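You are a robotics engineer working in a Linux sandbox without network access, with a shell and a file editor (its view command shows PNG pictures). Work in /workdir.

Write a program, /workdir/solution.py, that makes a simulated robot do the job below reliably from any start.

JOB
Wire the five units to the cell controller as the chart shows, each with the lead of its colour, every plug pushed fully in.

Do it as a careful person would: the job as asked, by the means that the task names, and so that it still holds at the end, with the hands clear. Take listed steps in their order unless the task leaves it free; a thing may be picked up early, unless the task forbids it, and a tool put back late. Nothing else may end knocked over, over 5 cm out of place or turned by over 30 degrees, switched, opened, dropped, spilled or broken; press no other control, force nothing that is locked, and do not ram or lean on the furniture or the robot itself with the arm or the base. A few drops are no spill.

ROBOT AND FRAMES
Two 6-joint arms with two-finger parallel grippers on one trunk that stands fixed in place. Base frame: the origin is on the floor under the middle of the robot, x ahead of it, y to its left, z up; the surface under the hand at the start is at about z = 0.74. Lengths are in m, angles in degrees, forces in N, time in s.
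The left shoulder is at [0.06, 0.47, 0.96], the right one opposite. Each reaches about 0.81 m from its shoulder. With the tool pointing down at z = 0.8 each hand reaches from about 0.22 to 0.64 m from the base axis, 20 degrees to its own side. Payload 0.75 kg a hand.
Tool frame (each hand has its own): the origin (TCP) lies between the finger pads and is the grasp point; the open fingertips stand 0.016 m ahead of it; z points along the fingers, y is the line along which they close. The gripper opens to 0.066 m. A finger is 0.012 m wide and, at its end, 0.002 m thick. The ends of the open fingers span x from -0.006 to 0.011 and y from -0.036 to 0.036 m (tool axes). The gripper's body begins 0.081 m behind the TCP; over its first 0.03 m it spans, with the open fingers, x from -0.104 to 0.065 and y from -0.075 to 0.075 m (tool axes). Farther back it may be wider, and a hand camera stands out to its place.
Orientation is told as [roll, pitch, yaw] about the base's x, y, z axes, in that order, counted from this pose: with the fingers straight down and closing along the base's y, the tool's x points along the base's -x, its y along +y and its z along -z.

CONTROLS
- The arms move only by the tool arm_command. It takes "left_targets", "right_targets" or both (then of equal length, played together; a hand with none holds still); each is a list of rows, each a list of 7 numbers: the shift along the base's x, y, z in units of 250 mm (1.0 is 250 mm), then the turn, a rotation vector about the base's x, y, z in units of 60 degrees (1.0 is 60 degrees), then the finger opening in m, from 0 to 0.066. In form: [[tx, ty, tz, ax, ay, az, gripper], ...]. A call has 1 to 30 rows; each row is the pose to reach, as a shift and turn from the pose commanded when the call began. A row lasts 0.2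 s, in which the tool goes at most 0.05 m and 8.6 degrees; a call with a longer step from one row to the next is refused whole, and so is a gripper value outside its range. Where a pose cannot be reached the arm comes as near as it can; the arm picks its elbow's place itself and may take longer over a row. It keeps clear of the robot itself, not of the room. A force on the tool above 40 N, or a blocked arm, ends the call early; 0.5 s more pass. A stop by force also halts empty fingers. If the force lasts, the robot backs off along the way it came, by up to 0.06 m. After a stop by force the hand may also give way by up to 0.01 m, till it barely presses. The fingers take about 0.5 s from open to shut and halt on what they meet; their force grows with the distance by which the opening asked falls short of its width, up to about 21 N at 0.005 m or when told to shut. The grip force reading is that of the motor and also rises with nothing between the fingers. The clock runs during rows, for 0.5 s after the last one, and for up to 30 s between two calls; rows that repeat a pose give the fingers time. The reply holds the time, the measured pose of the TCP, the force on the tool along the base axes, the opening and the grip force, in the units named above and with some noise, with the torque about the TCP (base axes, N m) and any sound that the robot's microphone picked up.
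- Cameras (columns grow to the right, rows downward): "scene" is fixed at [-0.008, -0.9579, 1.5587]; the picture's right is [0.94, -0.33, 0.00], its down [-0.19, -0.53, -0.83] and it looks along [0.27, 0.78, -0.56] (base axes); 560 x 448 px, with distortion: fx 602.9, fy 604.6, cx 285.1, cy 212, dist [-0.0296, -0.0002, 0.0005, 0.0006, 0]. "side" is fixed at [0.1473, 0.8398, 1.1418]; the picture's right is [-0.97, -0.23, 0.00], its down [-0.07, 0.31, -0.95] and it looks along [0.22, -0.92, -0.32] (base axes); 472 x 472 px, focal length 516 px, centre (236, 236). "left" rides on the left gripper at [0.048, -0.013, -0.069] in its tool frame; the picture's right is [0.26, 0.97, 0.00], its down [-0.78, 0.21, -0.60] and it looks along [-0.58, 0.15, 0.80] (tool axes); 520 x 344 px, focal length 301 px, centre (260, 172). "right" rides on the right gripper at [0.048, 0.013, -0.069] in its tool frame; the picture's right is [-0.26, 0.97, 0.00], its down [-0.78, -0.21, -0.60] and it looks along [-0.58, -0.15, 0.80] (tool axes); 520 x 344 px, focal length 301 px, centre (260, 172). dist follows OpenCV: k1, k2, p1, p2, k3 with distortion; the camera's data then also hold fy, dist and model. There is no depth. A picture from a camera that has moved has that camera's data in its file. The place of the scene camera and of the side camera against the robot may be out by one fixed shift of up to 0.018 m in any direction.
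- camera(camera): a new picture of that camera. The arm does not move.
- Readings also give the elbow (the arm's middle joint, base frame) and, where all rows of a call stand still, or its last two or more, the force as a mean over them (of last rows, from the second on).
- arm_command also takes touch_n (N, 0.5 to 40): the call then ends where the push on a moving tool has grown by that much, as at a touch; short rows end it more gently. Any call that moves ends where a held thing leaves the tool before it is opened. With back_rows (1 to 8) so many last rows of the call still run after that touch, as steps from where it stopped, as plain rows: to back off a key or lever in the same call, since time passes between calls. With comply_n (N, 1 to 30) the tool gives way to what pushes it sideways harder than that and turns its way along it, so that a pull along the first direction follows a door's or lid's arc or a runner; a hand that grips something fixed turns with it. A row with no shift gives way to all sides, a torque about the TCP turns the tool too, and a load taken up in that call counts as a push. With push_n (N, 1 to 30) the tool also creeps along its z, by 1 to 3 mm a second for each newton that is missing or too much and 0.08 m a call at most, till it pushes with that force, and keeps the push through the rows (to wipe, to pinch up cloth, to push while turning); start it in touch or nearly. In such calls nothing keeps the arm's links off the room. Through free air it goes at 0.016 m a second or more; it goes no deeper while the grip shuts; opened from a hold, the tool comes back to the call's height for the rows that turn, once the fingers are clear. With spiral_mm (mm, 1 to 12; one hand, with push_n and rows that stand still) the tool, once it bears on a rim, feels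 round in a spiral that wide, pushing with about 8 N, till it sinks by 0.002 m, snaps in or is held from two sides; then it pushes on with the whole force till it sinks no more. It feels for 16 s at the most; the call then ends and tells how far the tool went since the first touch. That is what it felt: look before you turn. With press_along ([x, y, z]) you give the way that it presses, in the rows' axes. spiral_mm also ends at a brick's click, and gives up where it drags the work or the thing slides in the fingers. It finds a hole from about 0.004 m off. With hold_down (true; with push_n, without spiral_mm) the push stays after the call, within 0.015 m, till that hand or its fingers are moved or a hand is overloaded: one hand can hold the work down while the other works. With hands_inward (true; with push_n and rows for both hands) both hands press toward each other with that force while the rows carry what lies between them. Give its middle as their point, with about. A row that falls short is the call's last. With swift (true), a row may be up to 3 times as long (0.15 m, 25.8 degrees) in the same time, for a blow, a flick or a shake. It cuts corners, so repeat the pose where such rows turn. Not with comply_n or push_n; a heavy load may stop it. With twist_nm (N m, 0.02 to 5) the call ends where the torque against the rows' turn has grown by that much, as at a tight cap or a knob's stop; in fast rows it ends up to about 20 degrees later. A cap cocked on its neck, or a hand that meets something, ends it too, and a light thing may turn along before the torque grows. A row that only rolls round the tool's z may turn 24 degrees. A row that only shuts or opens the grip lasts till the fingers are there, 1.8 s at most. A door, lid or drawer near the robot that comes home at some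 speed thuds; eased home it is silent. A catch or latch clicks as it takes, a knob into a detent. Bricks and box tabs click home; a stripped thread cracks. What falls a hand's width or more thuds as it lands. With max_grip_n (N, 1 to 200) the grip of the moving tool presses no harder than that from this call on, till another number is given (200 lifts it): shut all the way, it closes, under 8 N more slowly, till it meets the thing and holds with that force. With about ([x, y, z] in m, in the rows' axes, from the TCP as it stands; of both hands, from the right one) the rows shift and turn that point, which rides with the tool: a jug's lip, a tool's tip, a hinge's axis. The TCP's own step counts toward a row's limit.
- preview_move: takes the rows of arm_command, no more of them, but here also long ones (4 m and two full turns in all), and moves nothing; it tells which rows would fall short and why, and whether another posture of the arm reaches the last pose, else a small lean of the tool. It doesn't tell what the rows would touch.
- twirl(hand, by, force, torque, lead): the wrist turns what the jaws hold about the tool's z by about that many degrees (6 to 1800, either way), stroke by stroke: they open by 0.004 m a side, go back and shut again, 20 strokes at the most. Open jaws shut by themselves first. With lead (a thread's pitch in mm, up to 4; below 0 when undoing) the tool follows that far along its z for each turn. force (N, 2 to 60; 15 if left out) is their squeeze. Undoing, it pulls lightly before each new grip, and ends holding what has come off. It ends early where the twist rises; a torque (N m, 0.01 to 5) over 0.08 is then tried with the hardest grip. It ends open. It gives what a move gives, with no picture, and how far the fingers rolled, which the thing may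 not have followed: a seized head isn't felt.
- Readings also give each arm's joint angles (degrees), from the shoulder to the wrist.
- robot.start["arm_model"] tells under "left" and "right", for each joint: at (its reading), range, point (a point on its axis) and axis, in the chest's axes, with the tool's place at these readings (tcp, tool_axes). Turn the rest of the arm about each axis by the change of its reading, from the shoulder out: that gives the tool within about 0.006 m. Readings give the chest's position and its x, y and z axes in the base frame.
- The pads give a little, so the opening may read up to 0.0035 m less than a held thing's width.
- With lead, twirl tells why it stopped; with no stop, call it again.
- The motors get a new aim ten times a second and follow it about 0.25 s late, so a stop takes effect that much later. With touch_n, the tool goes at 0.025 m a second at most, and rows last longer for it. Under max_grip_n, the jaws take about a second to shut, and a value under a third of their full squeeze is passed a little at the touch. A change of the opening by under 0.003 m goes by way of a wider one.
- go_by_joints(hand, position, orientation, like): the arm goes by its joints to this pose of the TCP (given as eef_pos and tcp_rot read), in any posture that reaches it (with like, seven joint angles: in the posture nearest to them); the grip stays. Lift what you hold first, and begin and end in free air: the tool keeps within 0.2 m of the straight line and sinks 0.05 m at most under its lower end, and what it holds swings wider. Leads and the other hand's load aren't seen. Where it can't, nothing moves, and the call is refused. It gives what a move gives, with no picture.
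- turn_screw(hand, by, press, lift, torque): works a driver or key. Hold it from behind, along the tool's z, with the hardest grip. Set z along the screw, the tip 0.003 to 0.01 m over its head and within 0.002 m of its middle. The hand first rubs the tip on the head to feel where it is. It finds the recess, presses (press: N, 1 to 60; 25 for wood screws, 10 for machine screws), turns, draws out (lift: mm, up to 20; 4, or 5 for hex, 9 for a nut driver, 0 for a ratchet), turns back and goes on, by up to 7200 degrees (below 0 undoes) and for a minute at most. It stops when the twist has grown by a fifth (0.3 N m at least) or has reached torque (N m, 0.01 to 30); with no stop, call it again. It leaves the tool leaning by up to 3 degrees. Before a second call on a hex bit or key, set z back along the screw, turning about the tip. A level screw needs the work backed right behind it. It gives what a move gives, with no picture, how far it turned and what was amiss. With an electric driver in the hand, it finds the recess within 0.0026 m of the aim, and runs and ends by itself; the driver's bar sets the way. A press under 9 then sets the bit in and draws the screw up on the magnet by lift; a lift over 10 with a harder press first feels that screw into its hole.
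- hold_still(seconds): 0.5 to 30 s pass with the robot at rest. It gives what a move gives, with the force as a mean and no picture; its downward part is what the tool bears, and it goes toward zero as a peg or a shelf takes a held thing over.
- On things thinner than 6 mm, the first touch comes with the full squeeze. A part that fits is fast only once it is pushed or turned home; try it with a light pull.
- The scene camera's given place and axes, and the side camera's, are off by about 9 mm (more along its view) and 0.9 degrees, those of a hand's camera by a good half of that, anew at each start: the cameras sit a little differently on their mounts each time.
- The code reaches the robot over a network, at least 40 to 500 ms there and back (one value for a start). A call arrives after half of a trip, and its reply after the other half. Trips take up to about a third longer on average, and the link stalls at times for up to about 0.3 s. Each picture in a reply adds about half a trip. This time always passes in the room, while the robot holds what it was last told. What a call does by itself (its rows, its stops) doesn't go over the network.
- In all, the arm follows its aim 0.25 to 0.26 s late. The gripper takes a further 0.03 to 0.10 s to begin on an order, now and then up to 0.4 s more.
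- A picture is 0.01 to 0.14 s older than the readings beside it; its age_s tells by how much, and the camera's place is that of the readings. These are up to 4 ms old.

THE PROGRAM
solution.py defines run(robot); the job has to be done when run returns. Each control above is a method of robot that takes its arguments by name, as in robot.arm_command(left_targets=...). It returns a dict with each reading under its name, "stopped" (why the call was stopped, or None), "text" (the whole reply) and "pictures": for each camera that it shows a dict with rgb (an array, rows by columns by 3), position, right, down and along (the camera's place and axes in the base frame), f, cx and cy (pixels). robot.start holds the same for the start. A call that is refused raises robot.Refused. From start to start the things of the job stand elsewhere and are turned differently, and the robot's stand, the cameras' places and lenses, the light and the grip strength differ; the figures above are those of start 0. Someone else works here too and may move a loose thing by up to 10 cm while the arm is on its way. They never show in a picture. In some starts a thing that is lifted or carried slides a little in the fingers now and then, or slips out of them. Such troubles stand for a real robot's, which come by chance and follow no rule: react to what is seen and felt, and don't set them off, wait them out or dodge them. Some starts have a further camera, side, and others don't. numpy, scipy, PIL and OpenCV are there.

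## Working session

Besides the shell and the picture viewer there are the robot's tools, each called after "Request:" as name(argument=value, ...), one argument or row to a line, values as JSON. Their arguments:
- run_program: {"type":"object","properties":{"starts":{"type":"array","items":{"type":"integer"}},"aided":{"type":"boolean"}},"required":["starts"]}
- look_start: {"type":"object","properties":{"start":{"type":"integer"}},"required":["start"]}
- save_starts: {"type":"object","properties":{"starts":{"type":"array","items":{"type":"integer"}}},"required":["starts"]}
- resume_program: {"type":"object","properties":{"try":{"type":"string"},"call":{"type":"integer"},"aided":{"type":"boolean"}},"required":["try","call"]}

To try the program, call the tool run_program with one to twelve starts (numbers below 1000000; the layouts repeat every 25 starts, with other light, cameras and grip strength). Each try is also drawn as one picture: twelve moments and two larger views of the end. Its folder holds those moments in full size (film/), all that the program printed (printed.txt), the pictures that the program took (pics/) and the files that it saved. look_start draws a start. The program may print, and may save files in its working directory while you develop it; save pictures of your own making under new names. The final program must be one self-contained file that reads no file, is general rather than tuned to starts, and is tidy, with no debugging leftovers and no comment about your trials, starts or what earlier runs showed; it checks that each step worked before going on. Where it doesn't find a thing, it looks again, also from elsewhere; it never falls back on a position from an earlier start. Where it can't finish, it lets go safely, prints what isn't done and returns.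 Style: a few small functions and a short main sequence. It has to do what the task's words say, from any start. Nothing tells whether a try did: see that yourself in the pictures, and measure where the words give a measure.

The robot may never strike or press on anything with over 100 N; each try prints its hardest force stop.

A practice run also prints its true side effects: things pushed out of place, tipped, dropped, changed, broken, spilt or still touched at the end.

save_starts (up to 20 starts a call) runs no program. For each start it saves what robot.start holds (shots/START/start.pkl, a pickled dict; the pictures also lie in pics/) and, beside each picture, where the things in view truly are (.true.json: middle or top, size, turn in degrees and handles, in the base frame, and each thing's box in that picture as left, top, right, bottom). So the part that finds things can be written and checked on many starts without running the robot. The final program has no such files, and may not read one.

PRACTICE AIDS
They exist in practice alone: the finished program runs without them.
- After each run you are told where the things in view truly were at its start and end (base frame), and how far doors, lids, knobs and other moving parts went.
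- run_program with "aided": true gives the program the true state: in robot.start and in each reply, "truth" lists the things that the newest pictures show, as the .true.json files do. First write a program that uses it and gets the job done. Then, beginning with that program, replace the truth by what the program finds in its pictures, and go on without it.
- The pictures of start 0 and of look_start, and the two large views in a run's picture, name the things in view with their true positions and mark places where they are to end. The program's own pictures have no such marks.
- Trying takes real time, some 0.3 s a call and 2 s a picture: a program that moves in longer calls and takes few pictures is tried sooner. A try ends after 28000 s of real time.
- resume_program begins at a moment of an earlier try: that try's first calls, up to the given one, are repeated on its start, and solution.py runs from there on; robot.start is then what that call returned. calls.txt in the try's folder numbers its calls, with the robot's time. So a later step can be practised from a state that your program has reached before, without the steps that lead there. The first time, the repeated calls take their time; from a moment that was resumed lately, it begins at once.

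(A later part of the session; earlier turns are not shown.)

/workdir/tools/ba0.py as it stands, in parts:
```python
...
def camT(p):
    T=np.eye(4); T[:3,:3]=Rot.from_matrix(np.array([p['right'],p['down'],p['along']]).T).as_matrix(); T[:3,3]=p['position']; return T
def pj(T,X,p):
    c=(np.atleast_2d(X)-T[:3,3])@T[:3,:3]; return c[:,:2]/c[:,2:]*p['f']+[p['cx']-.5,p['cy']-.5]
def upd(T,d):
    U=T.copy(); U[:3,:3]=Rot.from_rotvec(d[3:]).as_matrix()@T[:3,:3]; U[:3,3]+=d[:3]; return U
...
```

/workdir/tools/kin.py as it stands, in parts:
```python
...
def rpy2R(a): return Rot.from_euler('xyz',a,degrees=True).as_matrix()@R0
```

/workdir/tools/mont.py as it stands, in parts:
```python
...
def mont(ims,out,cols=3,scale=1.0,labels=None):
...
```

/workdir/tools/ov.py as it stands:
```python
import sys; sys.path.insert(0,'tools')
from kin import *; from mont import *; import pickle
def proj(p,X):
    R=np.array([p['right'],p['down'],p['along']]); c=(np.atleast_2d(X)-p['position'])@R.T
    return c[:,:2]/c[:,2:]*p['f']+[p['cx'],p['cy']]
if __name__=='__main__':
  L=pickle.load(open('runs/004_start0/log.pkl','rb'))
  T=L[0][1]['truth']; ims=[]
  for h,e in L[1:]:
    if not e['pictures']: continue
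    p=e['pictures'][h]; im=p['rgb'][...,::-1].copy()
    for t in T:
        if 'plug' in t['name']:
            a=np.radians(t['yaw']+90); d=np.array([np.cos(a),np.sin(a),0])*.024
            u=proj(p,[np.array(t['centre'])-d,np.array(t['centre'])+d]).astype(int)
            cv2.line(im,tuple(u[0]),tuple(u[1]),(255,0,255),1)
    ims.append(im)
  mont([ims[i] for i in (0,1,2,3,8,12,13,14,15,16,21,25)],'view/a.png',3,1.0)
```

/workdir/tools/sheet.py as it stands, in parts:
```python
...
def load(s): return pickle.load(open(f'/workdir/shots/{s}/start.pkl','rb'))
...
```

View /workdir/view/a.png

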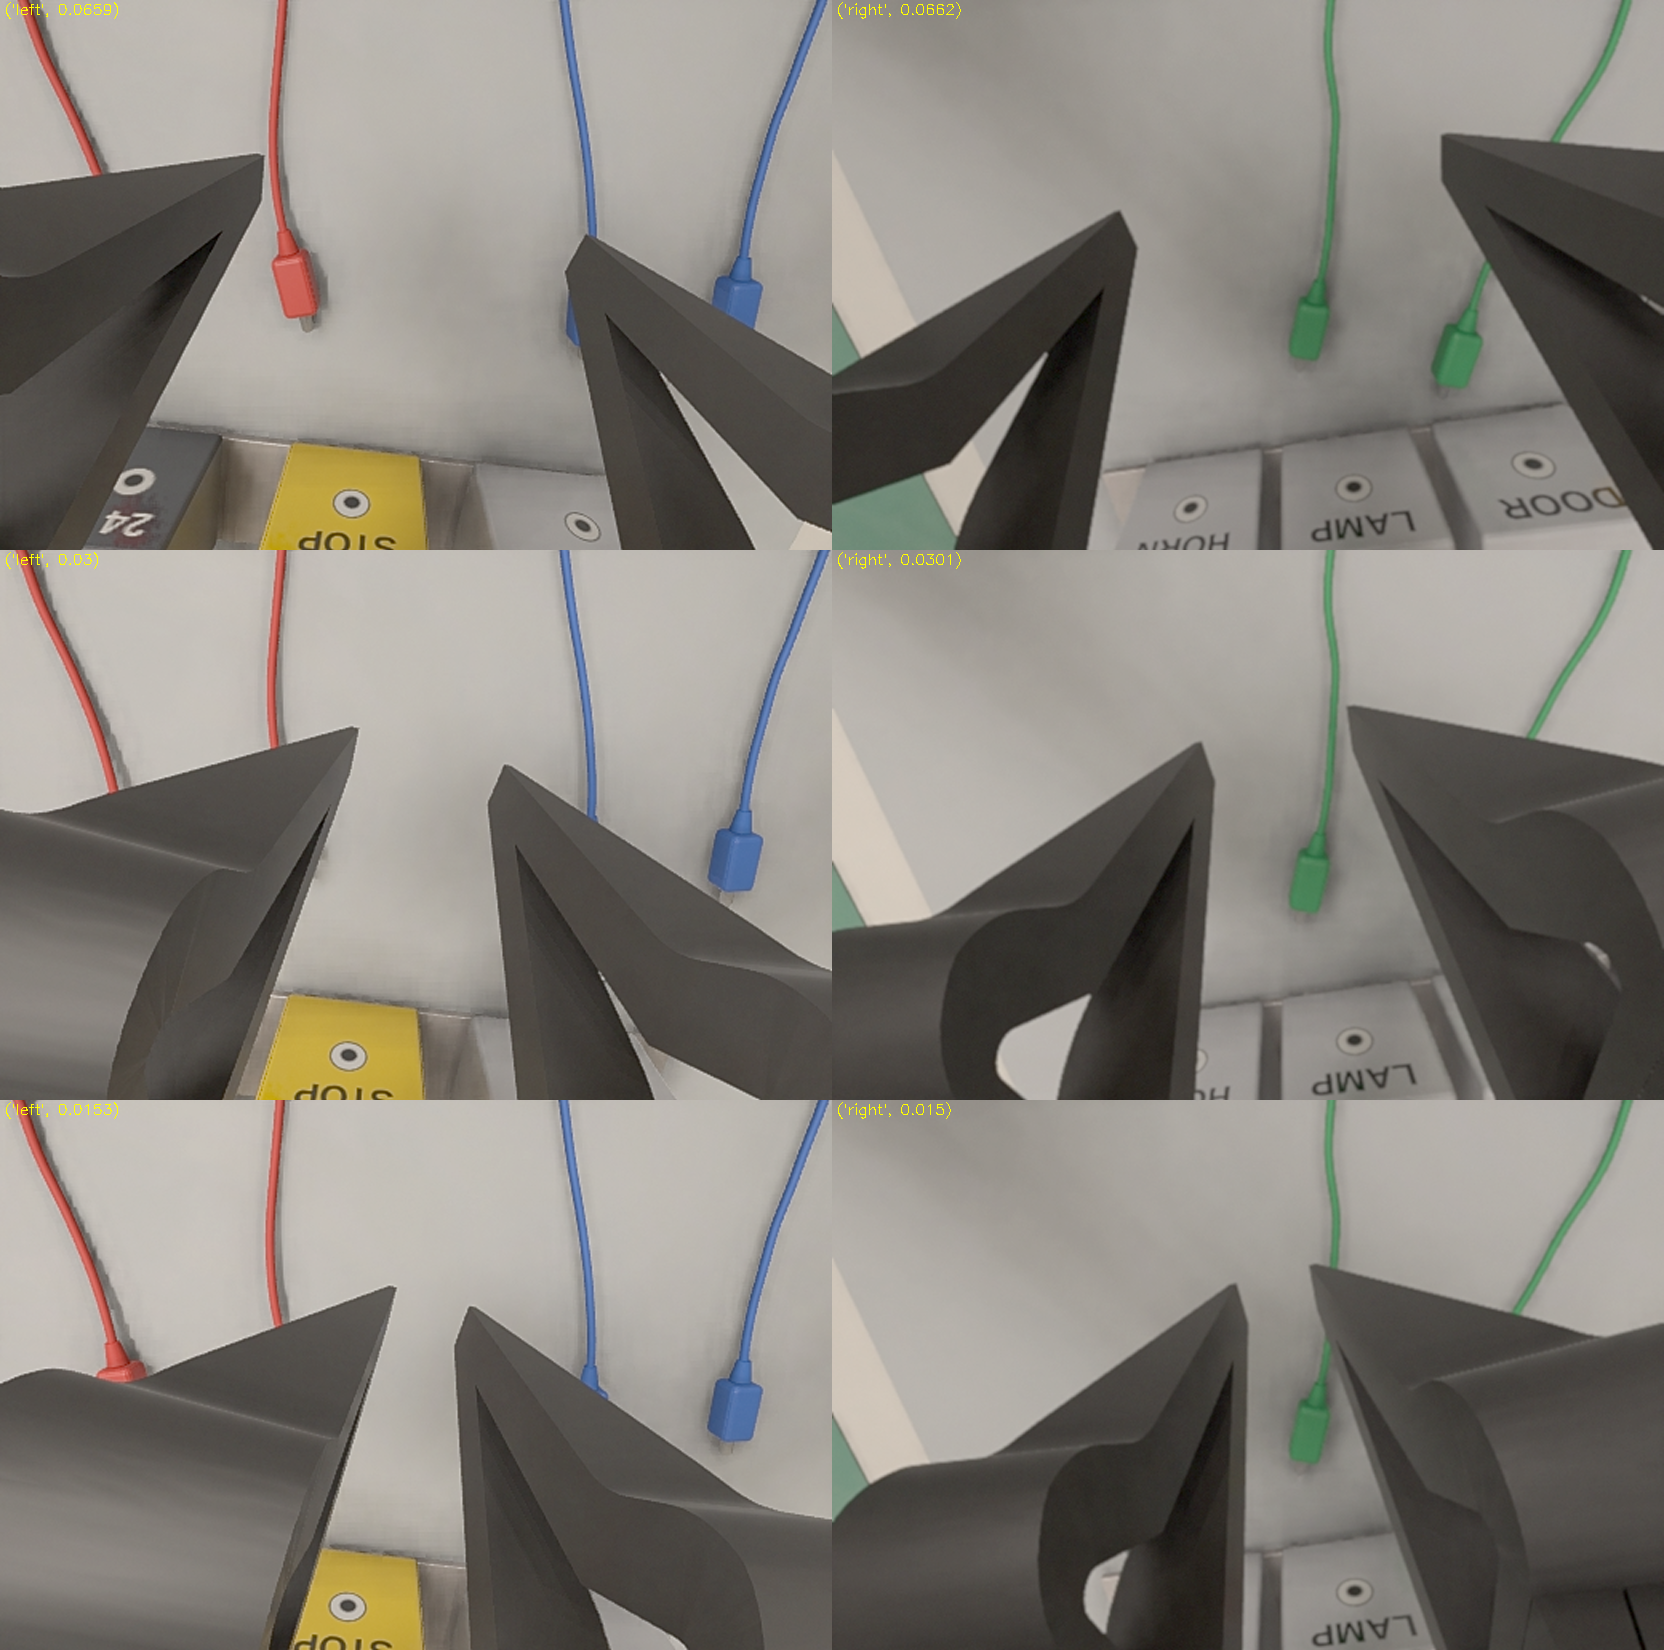

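```bash
cd /workdir; cat > tools/fing.py <<'E'
import sys; sys.path.insert(0,'tools')
from ba0 import *
from scipy.ndimage import gaussian_filter1d
def mk(p,R):
    T=np.eye(4);T[:3,:3]=R;T[:3,3]=p;return T
st=pickle.load(open('shots/1/start.pkl','rb'))
M={h:np.linalg.inv(mk(st[h+'_eef_pos'],rpy2R(st[h+'_tcp_rot'])))@camT(st['pictures'][h]) for h in('left','right')}
p=st['pictures']['left']
lab={(.066,-1):dict(A=(263,156),B=(261,200),C=(125,472),D=(0,189)),(.066,1):dict(A=(586,235),B=(565,272),C=(616,549),D=(831,376)),
(.03,-1):dict(A=(358,178),B=(350,222),C=(225,549),D=(60,263)),(.03,1):dict(A=(505,215),B=(488,254),C=(516,549),D=(790,400)),
(.015,-1):dict(A=(396,187),D=(150,280)),(.015,1):dict(A=(470,206),B=(455,246),C=(465,549),D=(735,392))}
def pts(v): return dict(A=np.array([.006,0,.016]),B=np.array([v[0],0,v[1]]),C=np.array([v[2],0,-.04]),D=np.array([v[3],v[4],-.03]),E=np.array([.006,.002,.016]))
def res(v):
    T=upd(M['left'],v[5:]); r=[v[8:]/.01]
    for (w,s),l in lab.items():
        U={k:pj(T,(X+[0,w/2,0])*[1,s,1],p)[0] for k,X in pts(v).items()}
        for k,u in l.items():
            u=np.array(u)/1.6
            if k in'AB': r.append(U[k]-u)
            else:
                a=U['B' if k=='C' else 'E']; d=U[k]-a; r.append([(d[0]*(u-a)[1]-d[1]*(u-a)[0])/np.linalg.norm(d)])
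    return np.concatenate(r)
s=least_squares(res,np.r_[-.006,.016,-.02,.02,.015,np.zeros(6)],x_scale=.001); print(s.x*1000,s.fun.round(1))
E
python3 tools/fing.py
```

```text
[ -4.3528  16.899  -10.6614  18.0301  15.9707  -0.013    2.1776  -0.2025  42.6856   0.      18.7535] [  4.3   0.    1.9   0.4   0.3   0.7   0.9  -4.9  -3.2   0.8  -0.1   0.1  -0.1  10.    2.5  -0.7   0.7  -0.6  -0.2  18.3  -2.7  -0.8  -0.2  -0.8  -0.2  -6.3  -2.2  -0.9   0.7   0.8  -1.3  -0.   -1.2
  -0.1 -10.4  -4.1]
```

```bash
cd /workdir; cat > tools/fing2.py <<'E'
import sys; sys.path.insert(0,'tools')
from ba0 import *
def mk(p,R):
    T=np.eye(4);T[:3,:3]=R;T[:3,3]=p;return T
# finger masks from darkness, zoomed around tips, several starts
ims=[]
for s in range(0,24):
    st=pickle.load(open(f'shots/{s}/start.pkl','rb')); p=st['pictures']['left' if s%2==0 else 'right']
    ims.append((255*(p['rgb'][...,::-1]/255.)**.7).astype('u1'))
mont(ims,'view/a.png',6,.62)
E
python3 tools/fing2.py
```

```text
(no output)
```

View /workdir/view/a.png

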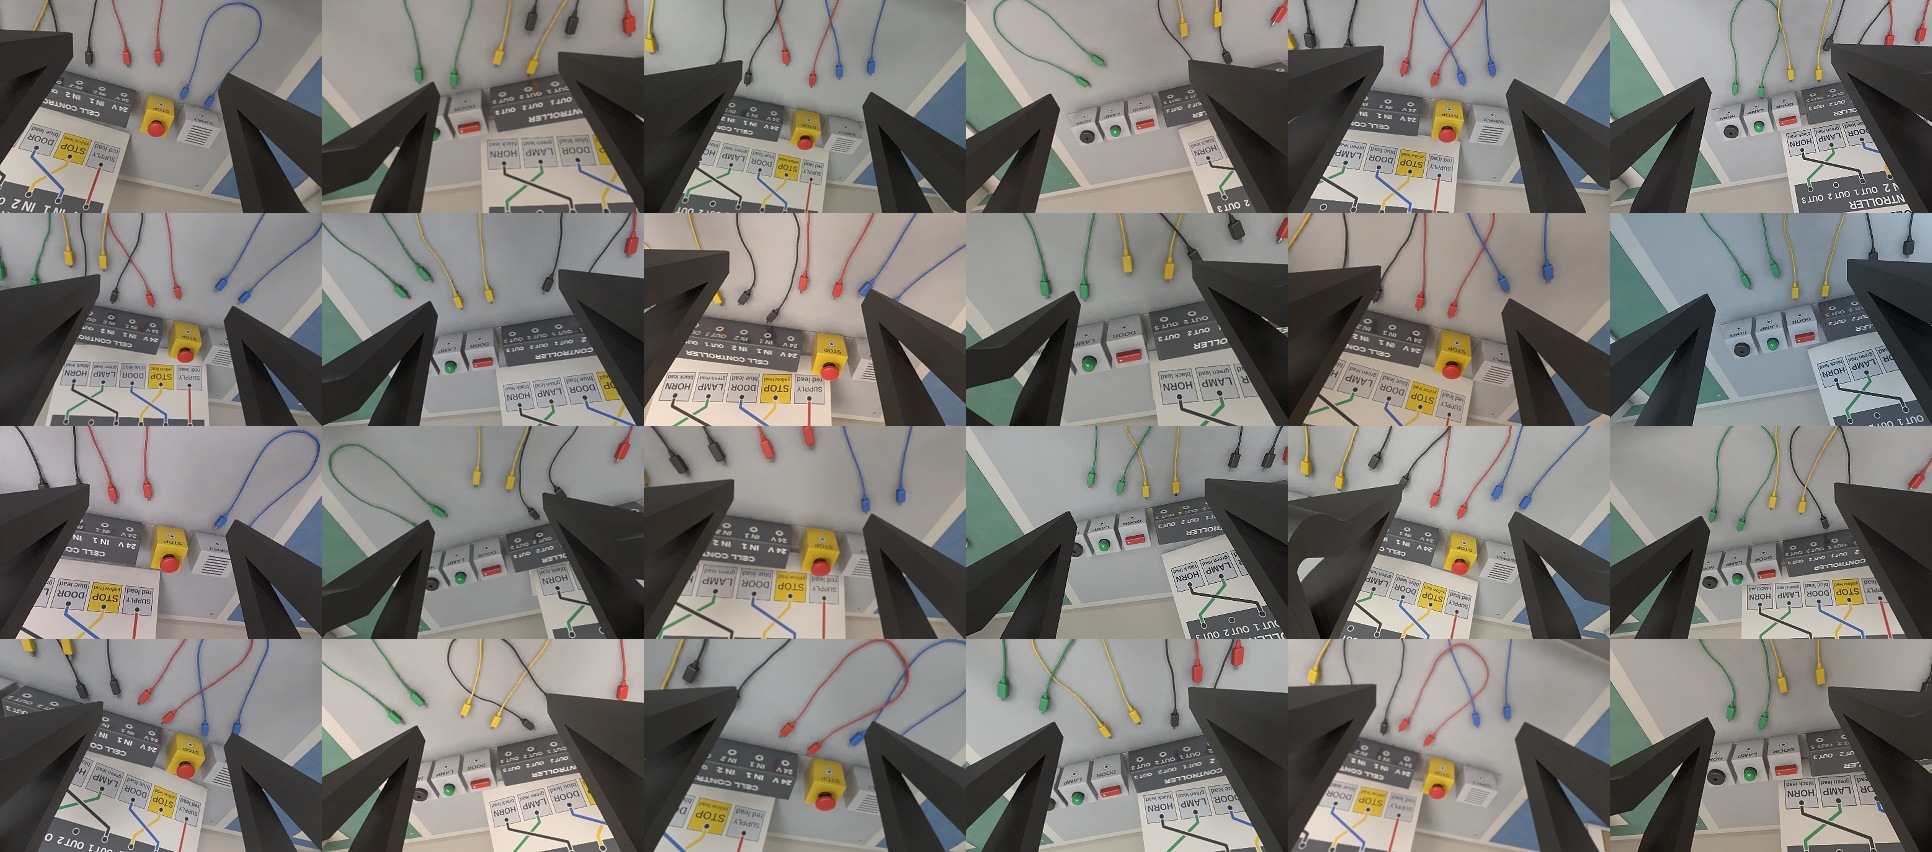

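```bash
cd /workdir; cat > tools/fing3.py <<'E'
import sys; sys.path.insert(0,'tools')
from ba0 import *
from scipy.ndimage import gaussian_filter1d
def mk(p,R):
    T=np.eye(4);T[:3,:3]=R;T[:3,3]=p;return T
sets=[]
for s in range(25):
    st=pickle.load(open(f'shots/{s}/start.pkl','rb'))
    for h in('left','right'):
        M=np.linalg.inv(mk(st[h+'_eef_pos'],rpy2R(st[h+'_tcp_rot'])))@camT(st['pictures'][h]); pics=[(st['pictures'][h],.066)]
        if s<3:
            L=pickle.load(open(f'runs/005_start{s}/log.pkl','rb'))
            pics=[(e['pictures'][h],w) for (t,e),w in zip(L[2:6],(.066,.045,.03,.015))]
        sets.append([s,h,M,pics,np.zeros(6)])
print('nominal',[np.mean([x[2] for x in sets if x[1]==h],0).round(4) for h in('left','right')], np.std([x[2] for x in sets if x[1]=='left'],0).round(4))
v=np.array([-4.4,16.9,-10.7,18,16,2,0,0,0,18,16,-10.7,0])/1000
def outline(v,w,h):
    X=[];Tn=[]
    for near in(1,0):
        s=(-1 if near else 1)*(1 if h=='left' else -1)
        A=[.006,0,.016];B=[v[0],v[6],v[1]];C=[v[2] if near else v[11],v[7],-.04];D=[v[3],v[4],-.03] if near else [v[9],v[10],-.03];E=[.006,v[5],.016+v[8]]
        for a,b,n,e in((A,B,8,.85),(B,C,16,.6),(E,D,16,.6)):
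            a,b=[(np.array(x)+[0,w/2,0])*[1,s,1] for x in(a,b)]; t=np.linspace(.15 if n==8 else .04,e,n)[:,None]; X.append(a+(b-a)*t); Tn.append(np.tile((b-a)/np.linalg.norm(b-a),(n,1))*s*(-1 if n==16 and e==.6 and a[0]>0 else 1))
    return np.vstack(X),np.vstack(Tn)
def un(T,X,Tn,p):
    u=pj(T,X,p); t=pj(T,X+Tn*1e-4,p)-u; return u,np.c_[t[:,1],-t[:,0]]/np.linalg.norm(t,axis=1)[:,None]
def samp(img,q): return cv2.remap(img,q.astype('f4'),None,cv2.INTER_LINEAR,borderMode=cv2.BORDER_REPLICATE)
for S in sets:
    s,h,M,pics,d=S; p,w=pics[0]; g=cv2.GaussianBlur(np.log(p['rgb'].max(2).astype('f4')+20),(0,0),2); X,Tn=outline(v,w,h)
    best=(-9,); u0,n=un(M,X,Tn,p)
    G=np.stack(np.meshgrid(*[np.arange(-.018,.0181,.0012)]*3),-1).reshape(-1,3)
    c=(X[None]-M[:3,3]-G[:,None])@M[:3,:3]; u=c[...,:2]/c[...,2:]*p['f']+[259.5,171.5]
    sc=np.clip(samp(g,u+4*n)-samp(g,u-4*n),-.7,.7).mean(1); k=abs(sc).argmax(); d[:3]=G[k]
    if s<2: print(s,h,sc[k],G[k])
for it,w_ in enumerate([6,6,5,4,3,3,2,2,2]):
    N=len(v)+6*len(sets); H=np.zeros((N,N)); b=np.zeros(N); al=[]
    for i,(s,h,M,pics,d) in enumerate(sets):
        ix=np.r_[np.arange(len(v)),len(v)+6*i+np.arange(6)]
        for p,w in pics:
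            X,Tn=outline(v,w,h); u,n=un(upd(M,d),X,Tn,p); ss=np.arange(-w_-1,w_+1.01,.5)
            dd=abs(gaussian_filter1d(samp(p['rgb'].mean(2).astype('f4'),u[:,None]+n[:,None]*ss[:,None]),1.2,axis=1,order=1)); k=dd[:,2:-2].argmax(1)+2; j=np.arange(len(u))
            a_,b_,c_=dd[j,k-1],dd[j,k],dd[j,k+1]; off=ss[k]+.25*(a_-c_)/np.minimum(a_-2*b_+c_,-1e-6); ok=(b_>3)&(b_>=a_)&(b_>=c_)&(u>4).all(1)&(u<[515,339]).all(1)
            f=lambda x:((pj(upd(M,x[len(v):]),outline(x[:len(v)],w,h)[0],p)-u)*n).sum(1)[ok]
            x=np.r_[v,d]; J=np.array([f(x+e*1e-6) for e in np.eye(len(x))]).T/1e-6; r=-off[ok]; W=1/(1+(r/(w_/4))**2)
            H[np.ix_(ix,ix)]+=J.T@(J*W[:,None]); b[ix]+=J.T@(W*r); al.append(r)
        pr=1/np.r_[[.006]*3,[.005]*3]**2*.25; H[ix[-6:],ix[-6:]]+=pr; b[ix[-6:]]+=pr*d
    dx=-np.linalg.solve(H+np.eye(N)*1e3,b); v+=dx[:len(v)]
    for i,S in enumerate(sets): S[4]+=dx[len(v)+6*i:][:6]
    print(it,np.median(abs(np.concatenate(al))),(v*1000).round(2))
for h in('left','right'):
    D=np.array([S[4] for S in sets if S[1]==h]); D[:,:3]*=1000; D[:,3:]*=57.3; print(h,'mean',D.mean(0).round(2),'sd',D.std(0).round(2),'min',D.min(0).round(1),'max',D.max(0).round(1),'s0',D[0].round(2))
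ims=[]
for S in (sets[0],sets[3],sets[32],sets[36]):
  for p,w in S[3][::3]:
    im=(255*(p['rgb'][...,::-1]/255.)**.6).astype('u1')
    for u in pj(upd(S[2],S[4]),outline(v,w,S[1])[0],p): cv2.circle(im,tuple(u.round().astype(int)),1,(255,0,255),-1)
    ims.append(im)
mont(ims,'view/a.png',3,1.2)
E
time python3 tools/fing3.py
```

```text
nominal [array([[ 0.2556, -0.7761, -0.5765,  0.0478],
       [ 0.9668,  0.2051,  0.1526, -0.0127],
       [-0.0002, -0.5964,  0.8027, -0.0697],
       [ 0.    ,  0.    ,  0.    ,  1.    ]]), array([[-0.256 , -0.7759, -0.5766,  0.0479],
       [ 0.9667, -0.2055, -0.1527,  0.0127],
       [ 0.    , -0.5965,  0.8026, -0.0696],
       [ 0.    ,  0.    ,  0.    ,  1.    ]])] [[0.0011 0.0007 0.0009 0.0005]
 [0.0003 0.0011 0.0009 0.0005]
 [0.0009 0.0009 0.0007 0.0005]
 [0.     0.     0.     0.    ]]
0 left -0.6626844 [-0.012   0.0084  0.0096]
0 right -0.6816747 [-0.     -0.0024  0.0036]
1 left -0.6534832 [-0.     -0.0024 -0.0012]
1 right -0.69756234 [-0.     -0.0072 -0.0024]
0 1.5466670226305723 [ -1.49  15.84 -16.63  18.13  20.42  -0.78  -0.08   3.25   8.69  18.33  19.5  -17.1    0.  ]
1 0.30216553807258606 [ -0.81  15.76 -21.03  18.19  21.88  -3.63  -0.14   5.28  13.29  18.65  20.47 -20.51   0.  ]
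2 0.12686705589294434 [ -1.41  15.78 -22.43  17.66  21.84  -3.    -0.13   5.65  11.08  17.98  20.71 -21.75   0.  ]
3 0.10915626585483551 [ -1.44  15.77 -22.44  17.57  21.93  -3.31  -0.13   5.67  11.41  17.83  20.91 -21.83   0.  ]
4 0.09965798258781433 [ -1.19  15.77 -22.23  17.84  21.75  -3.49  -0.13   5.66  12.29  18.15  20.71 -21.55   0.  ]
5 0.09881444275379181 [ -1.32  15.78 -22.33  17.73  21.8   -3.27  -0.12   5.66  11.65  18.03  20.73 -21.68   0.  ]
6 0.09647878259420395 [ -1.28  15.77 -22.24  17.78  21.73  -3.23  -0.12   5.65  11.78  18.06  20.69 -21.62   0.  ]
7 0.09288148209452629 [ -1.28  15.77 -22.23  17.78  21.71  -3.2   -0.12   5.64  11.76  18.07  20.65 -21.61   0.  ]
8 0.09287034720182419 [ -1.28  15.77 -22.22  17.78  21.7   -3.2   -0.12   5.64  11.78  18.08  20.63 -21.61   0.  ]
left mean [-1.1   0.65  1.83  0.04 -0.09 -0.11] sd [4.36 3.04 5.98 0.28 0.26 0.22] min [-10.6  -6.3 -13.2  -0.4  -0.6  -0.7] max [ 6.2  8.  12.3  0.9  0.6  0.3] s0 [-10.56   8.02  10.28  -0.05  -0.23   0.04]
right mean [ 0.72 -0.45 -0.26  0.01  0.09  0.06] sd [3.88 2.83 5.96 0.23 0.22 0.25] min [ -5.7  -6.4 -12.2  -0.5  -0.3  -0.3] max [10.2  3.1  8.9  0.4  0.6  0.6] s0 [ 2.3  -0.59  4.22  0.36 -0.1   0.32]
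real	0m30.372s
user	0m26.798s
sys	0m5.002s
```

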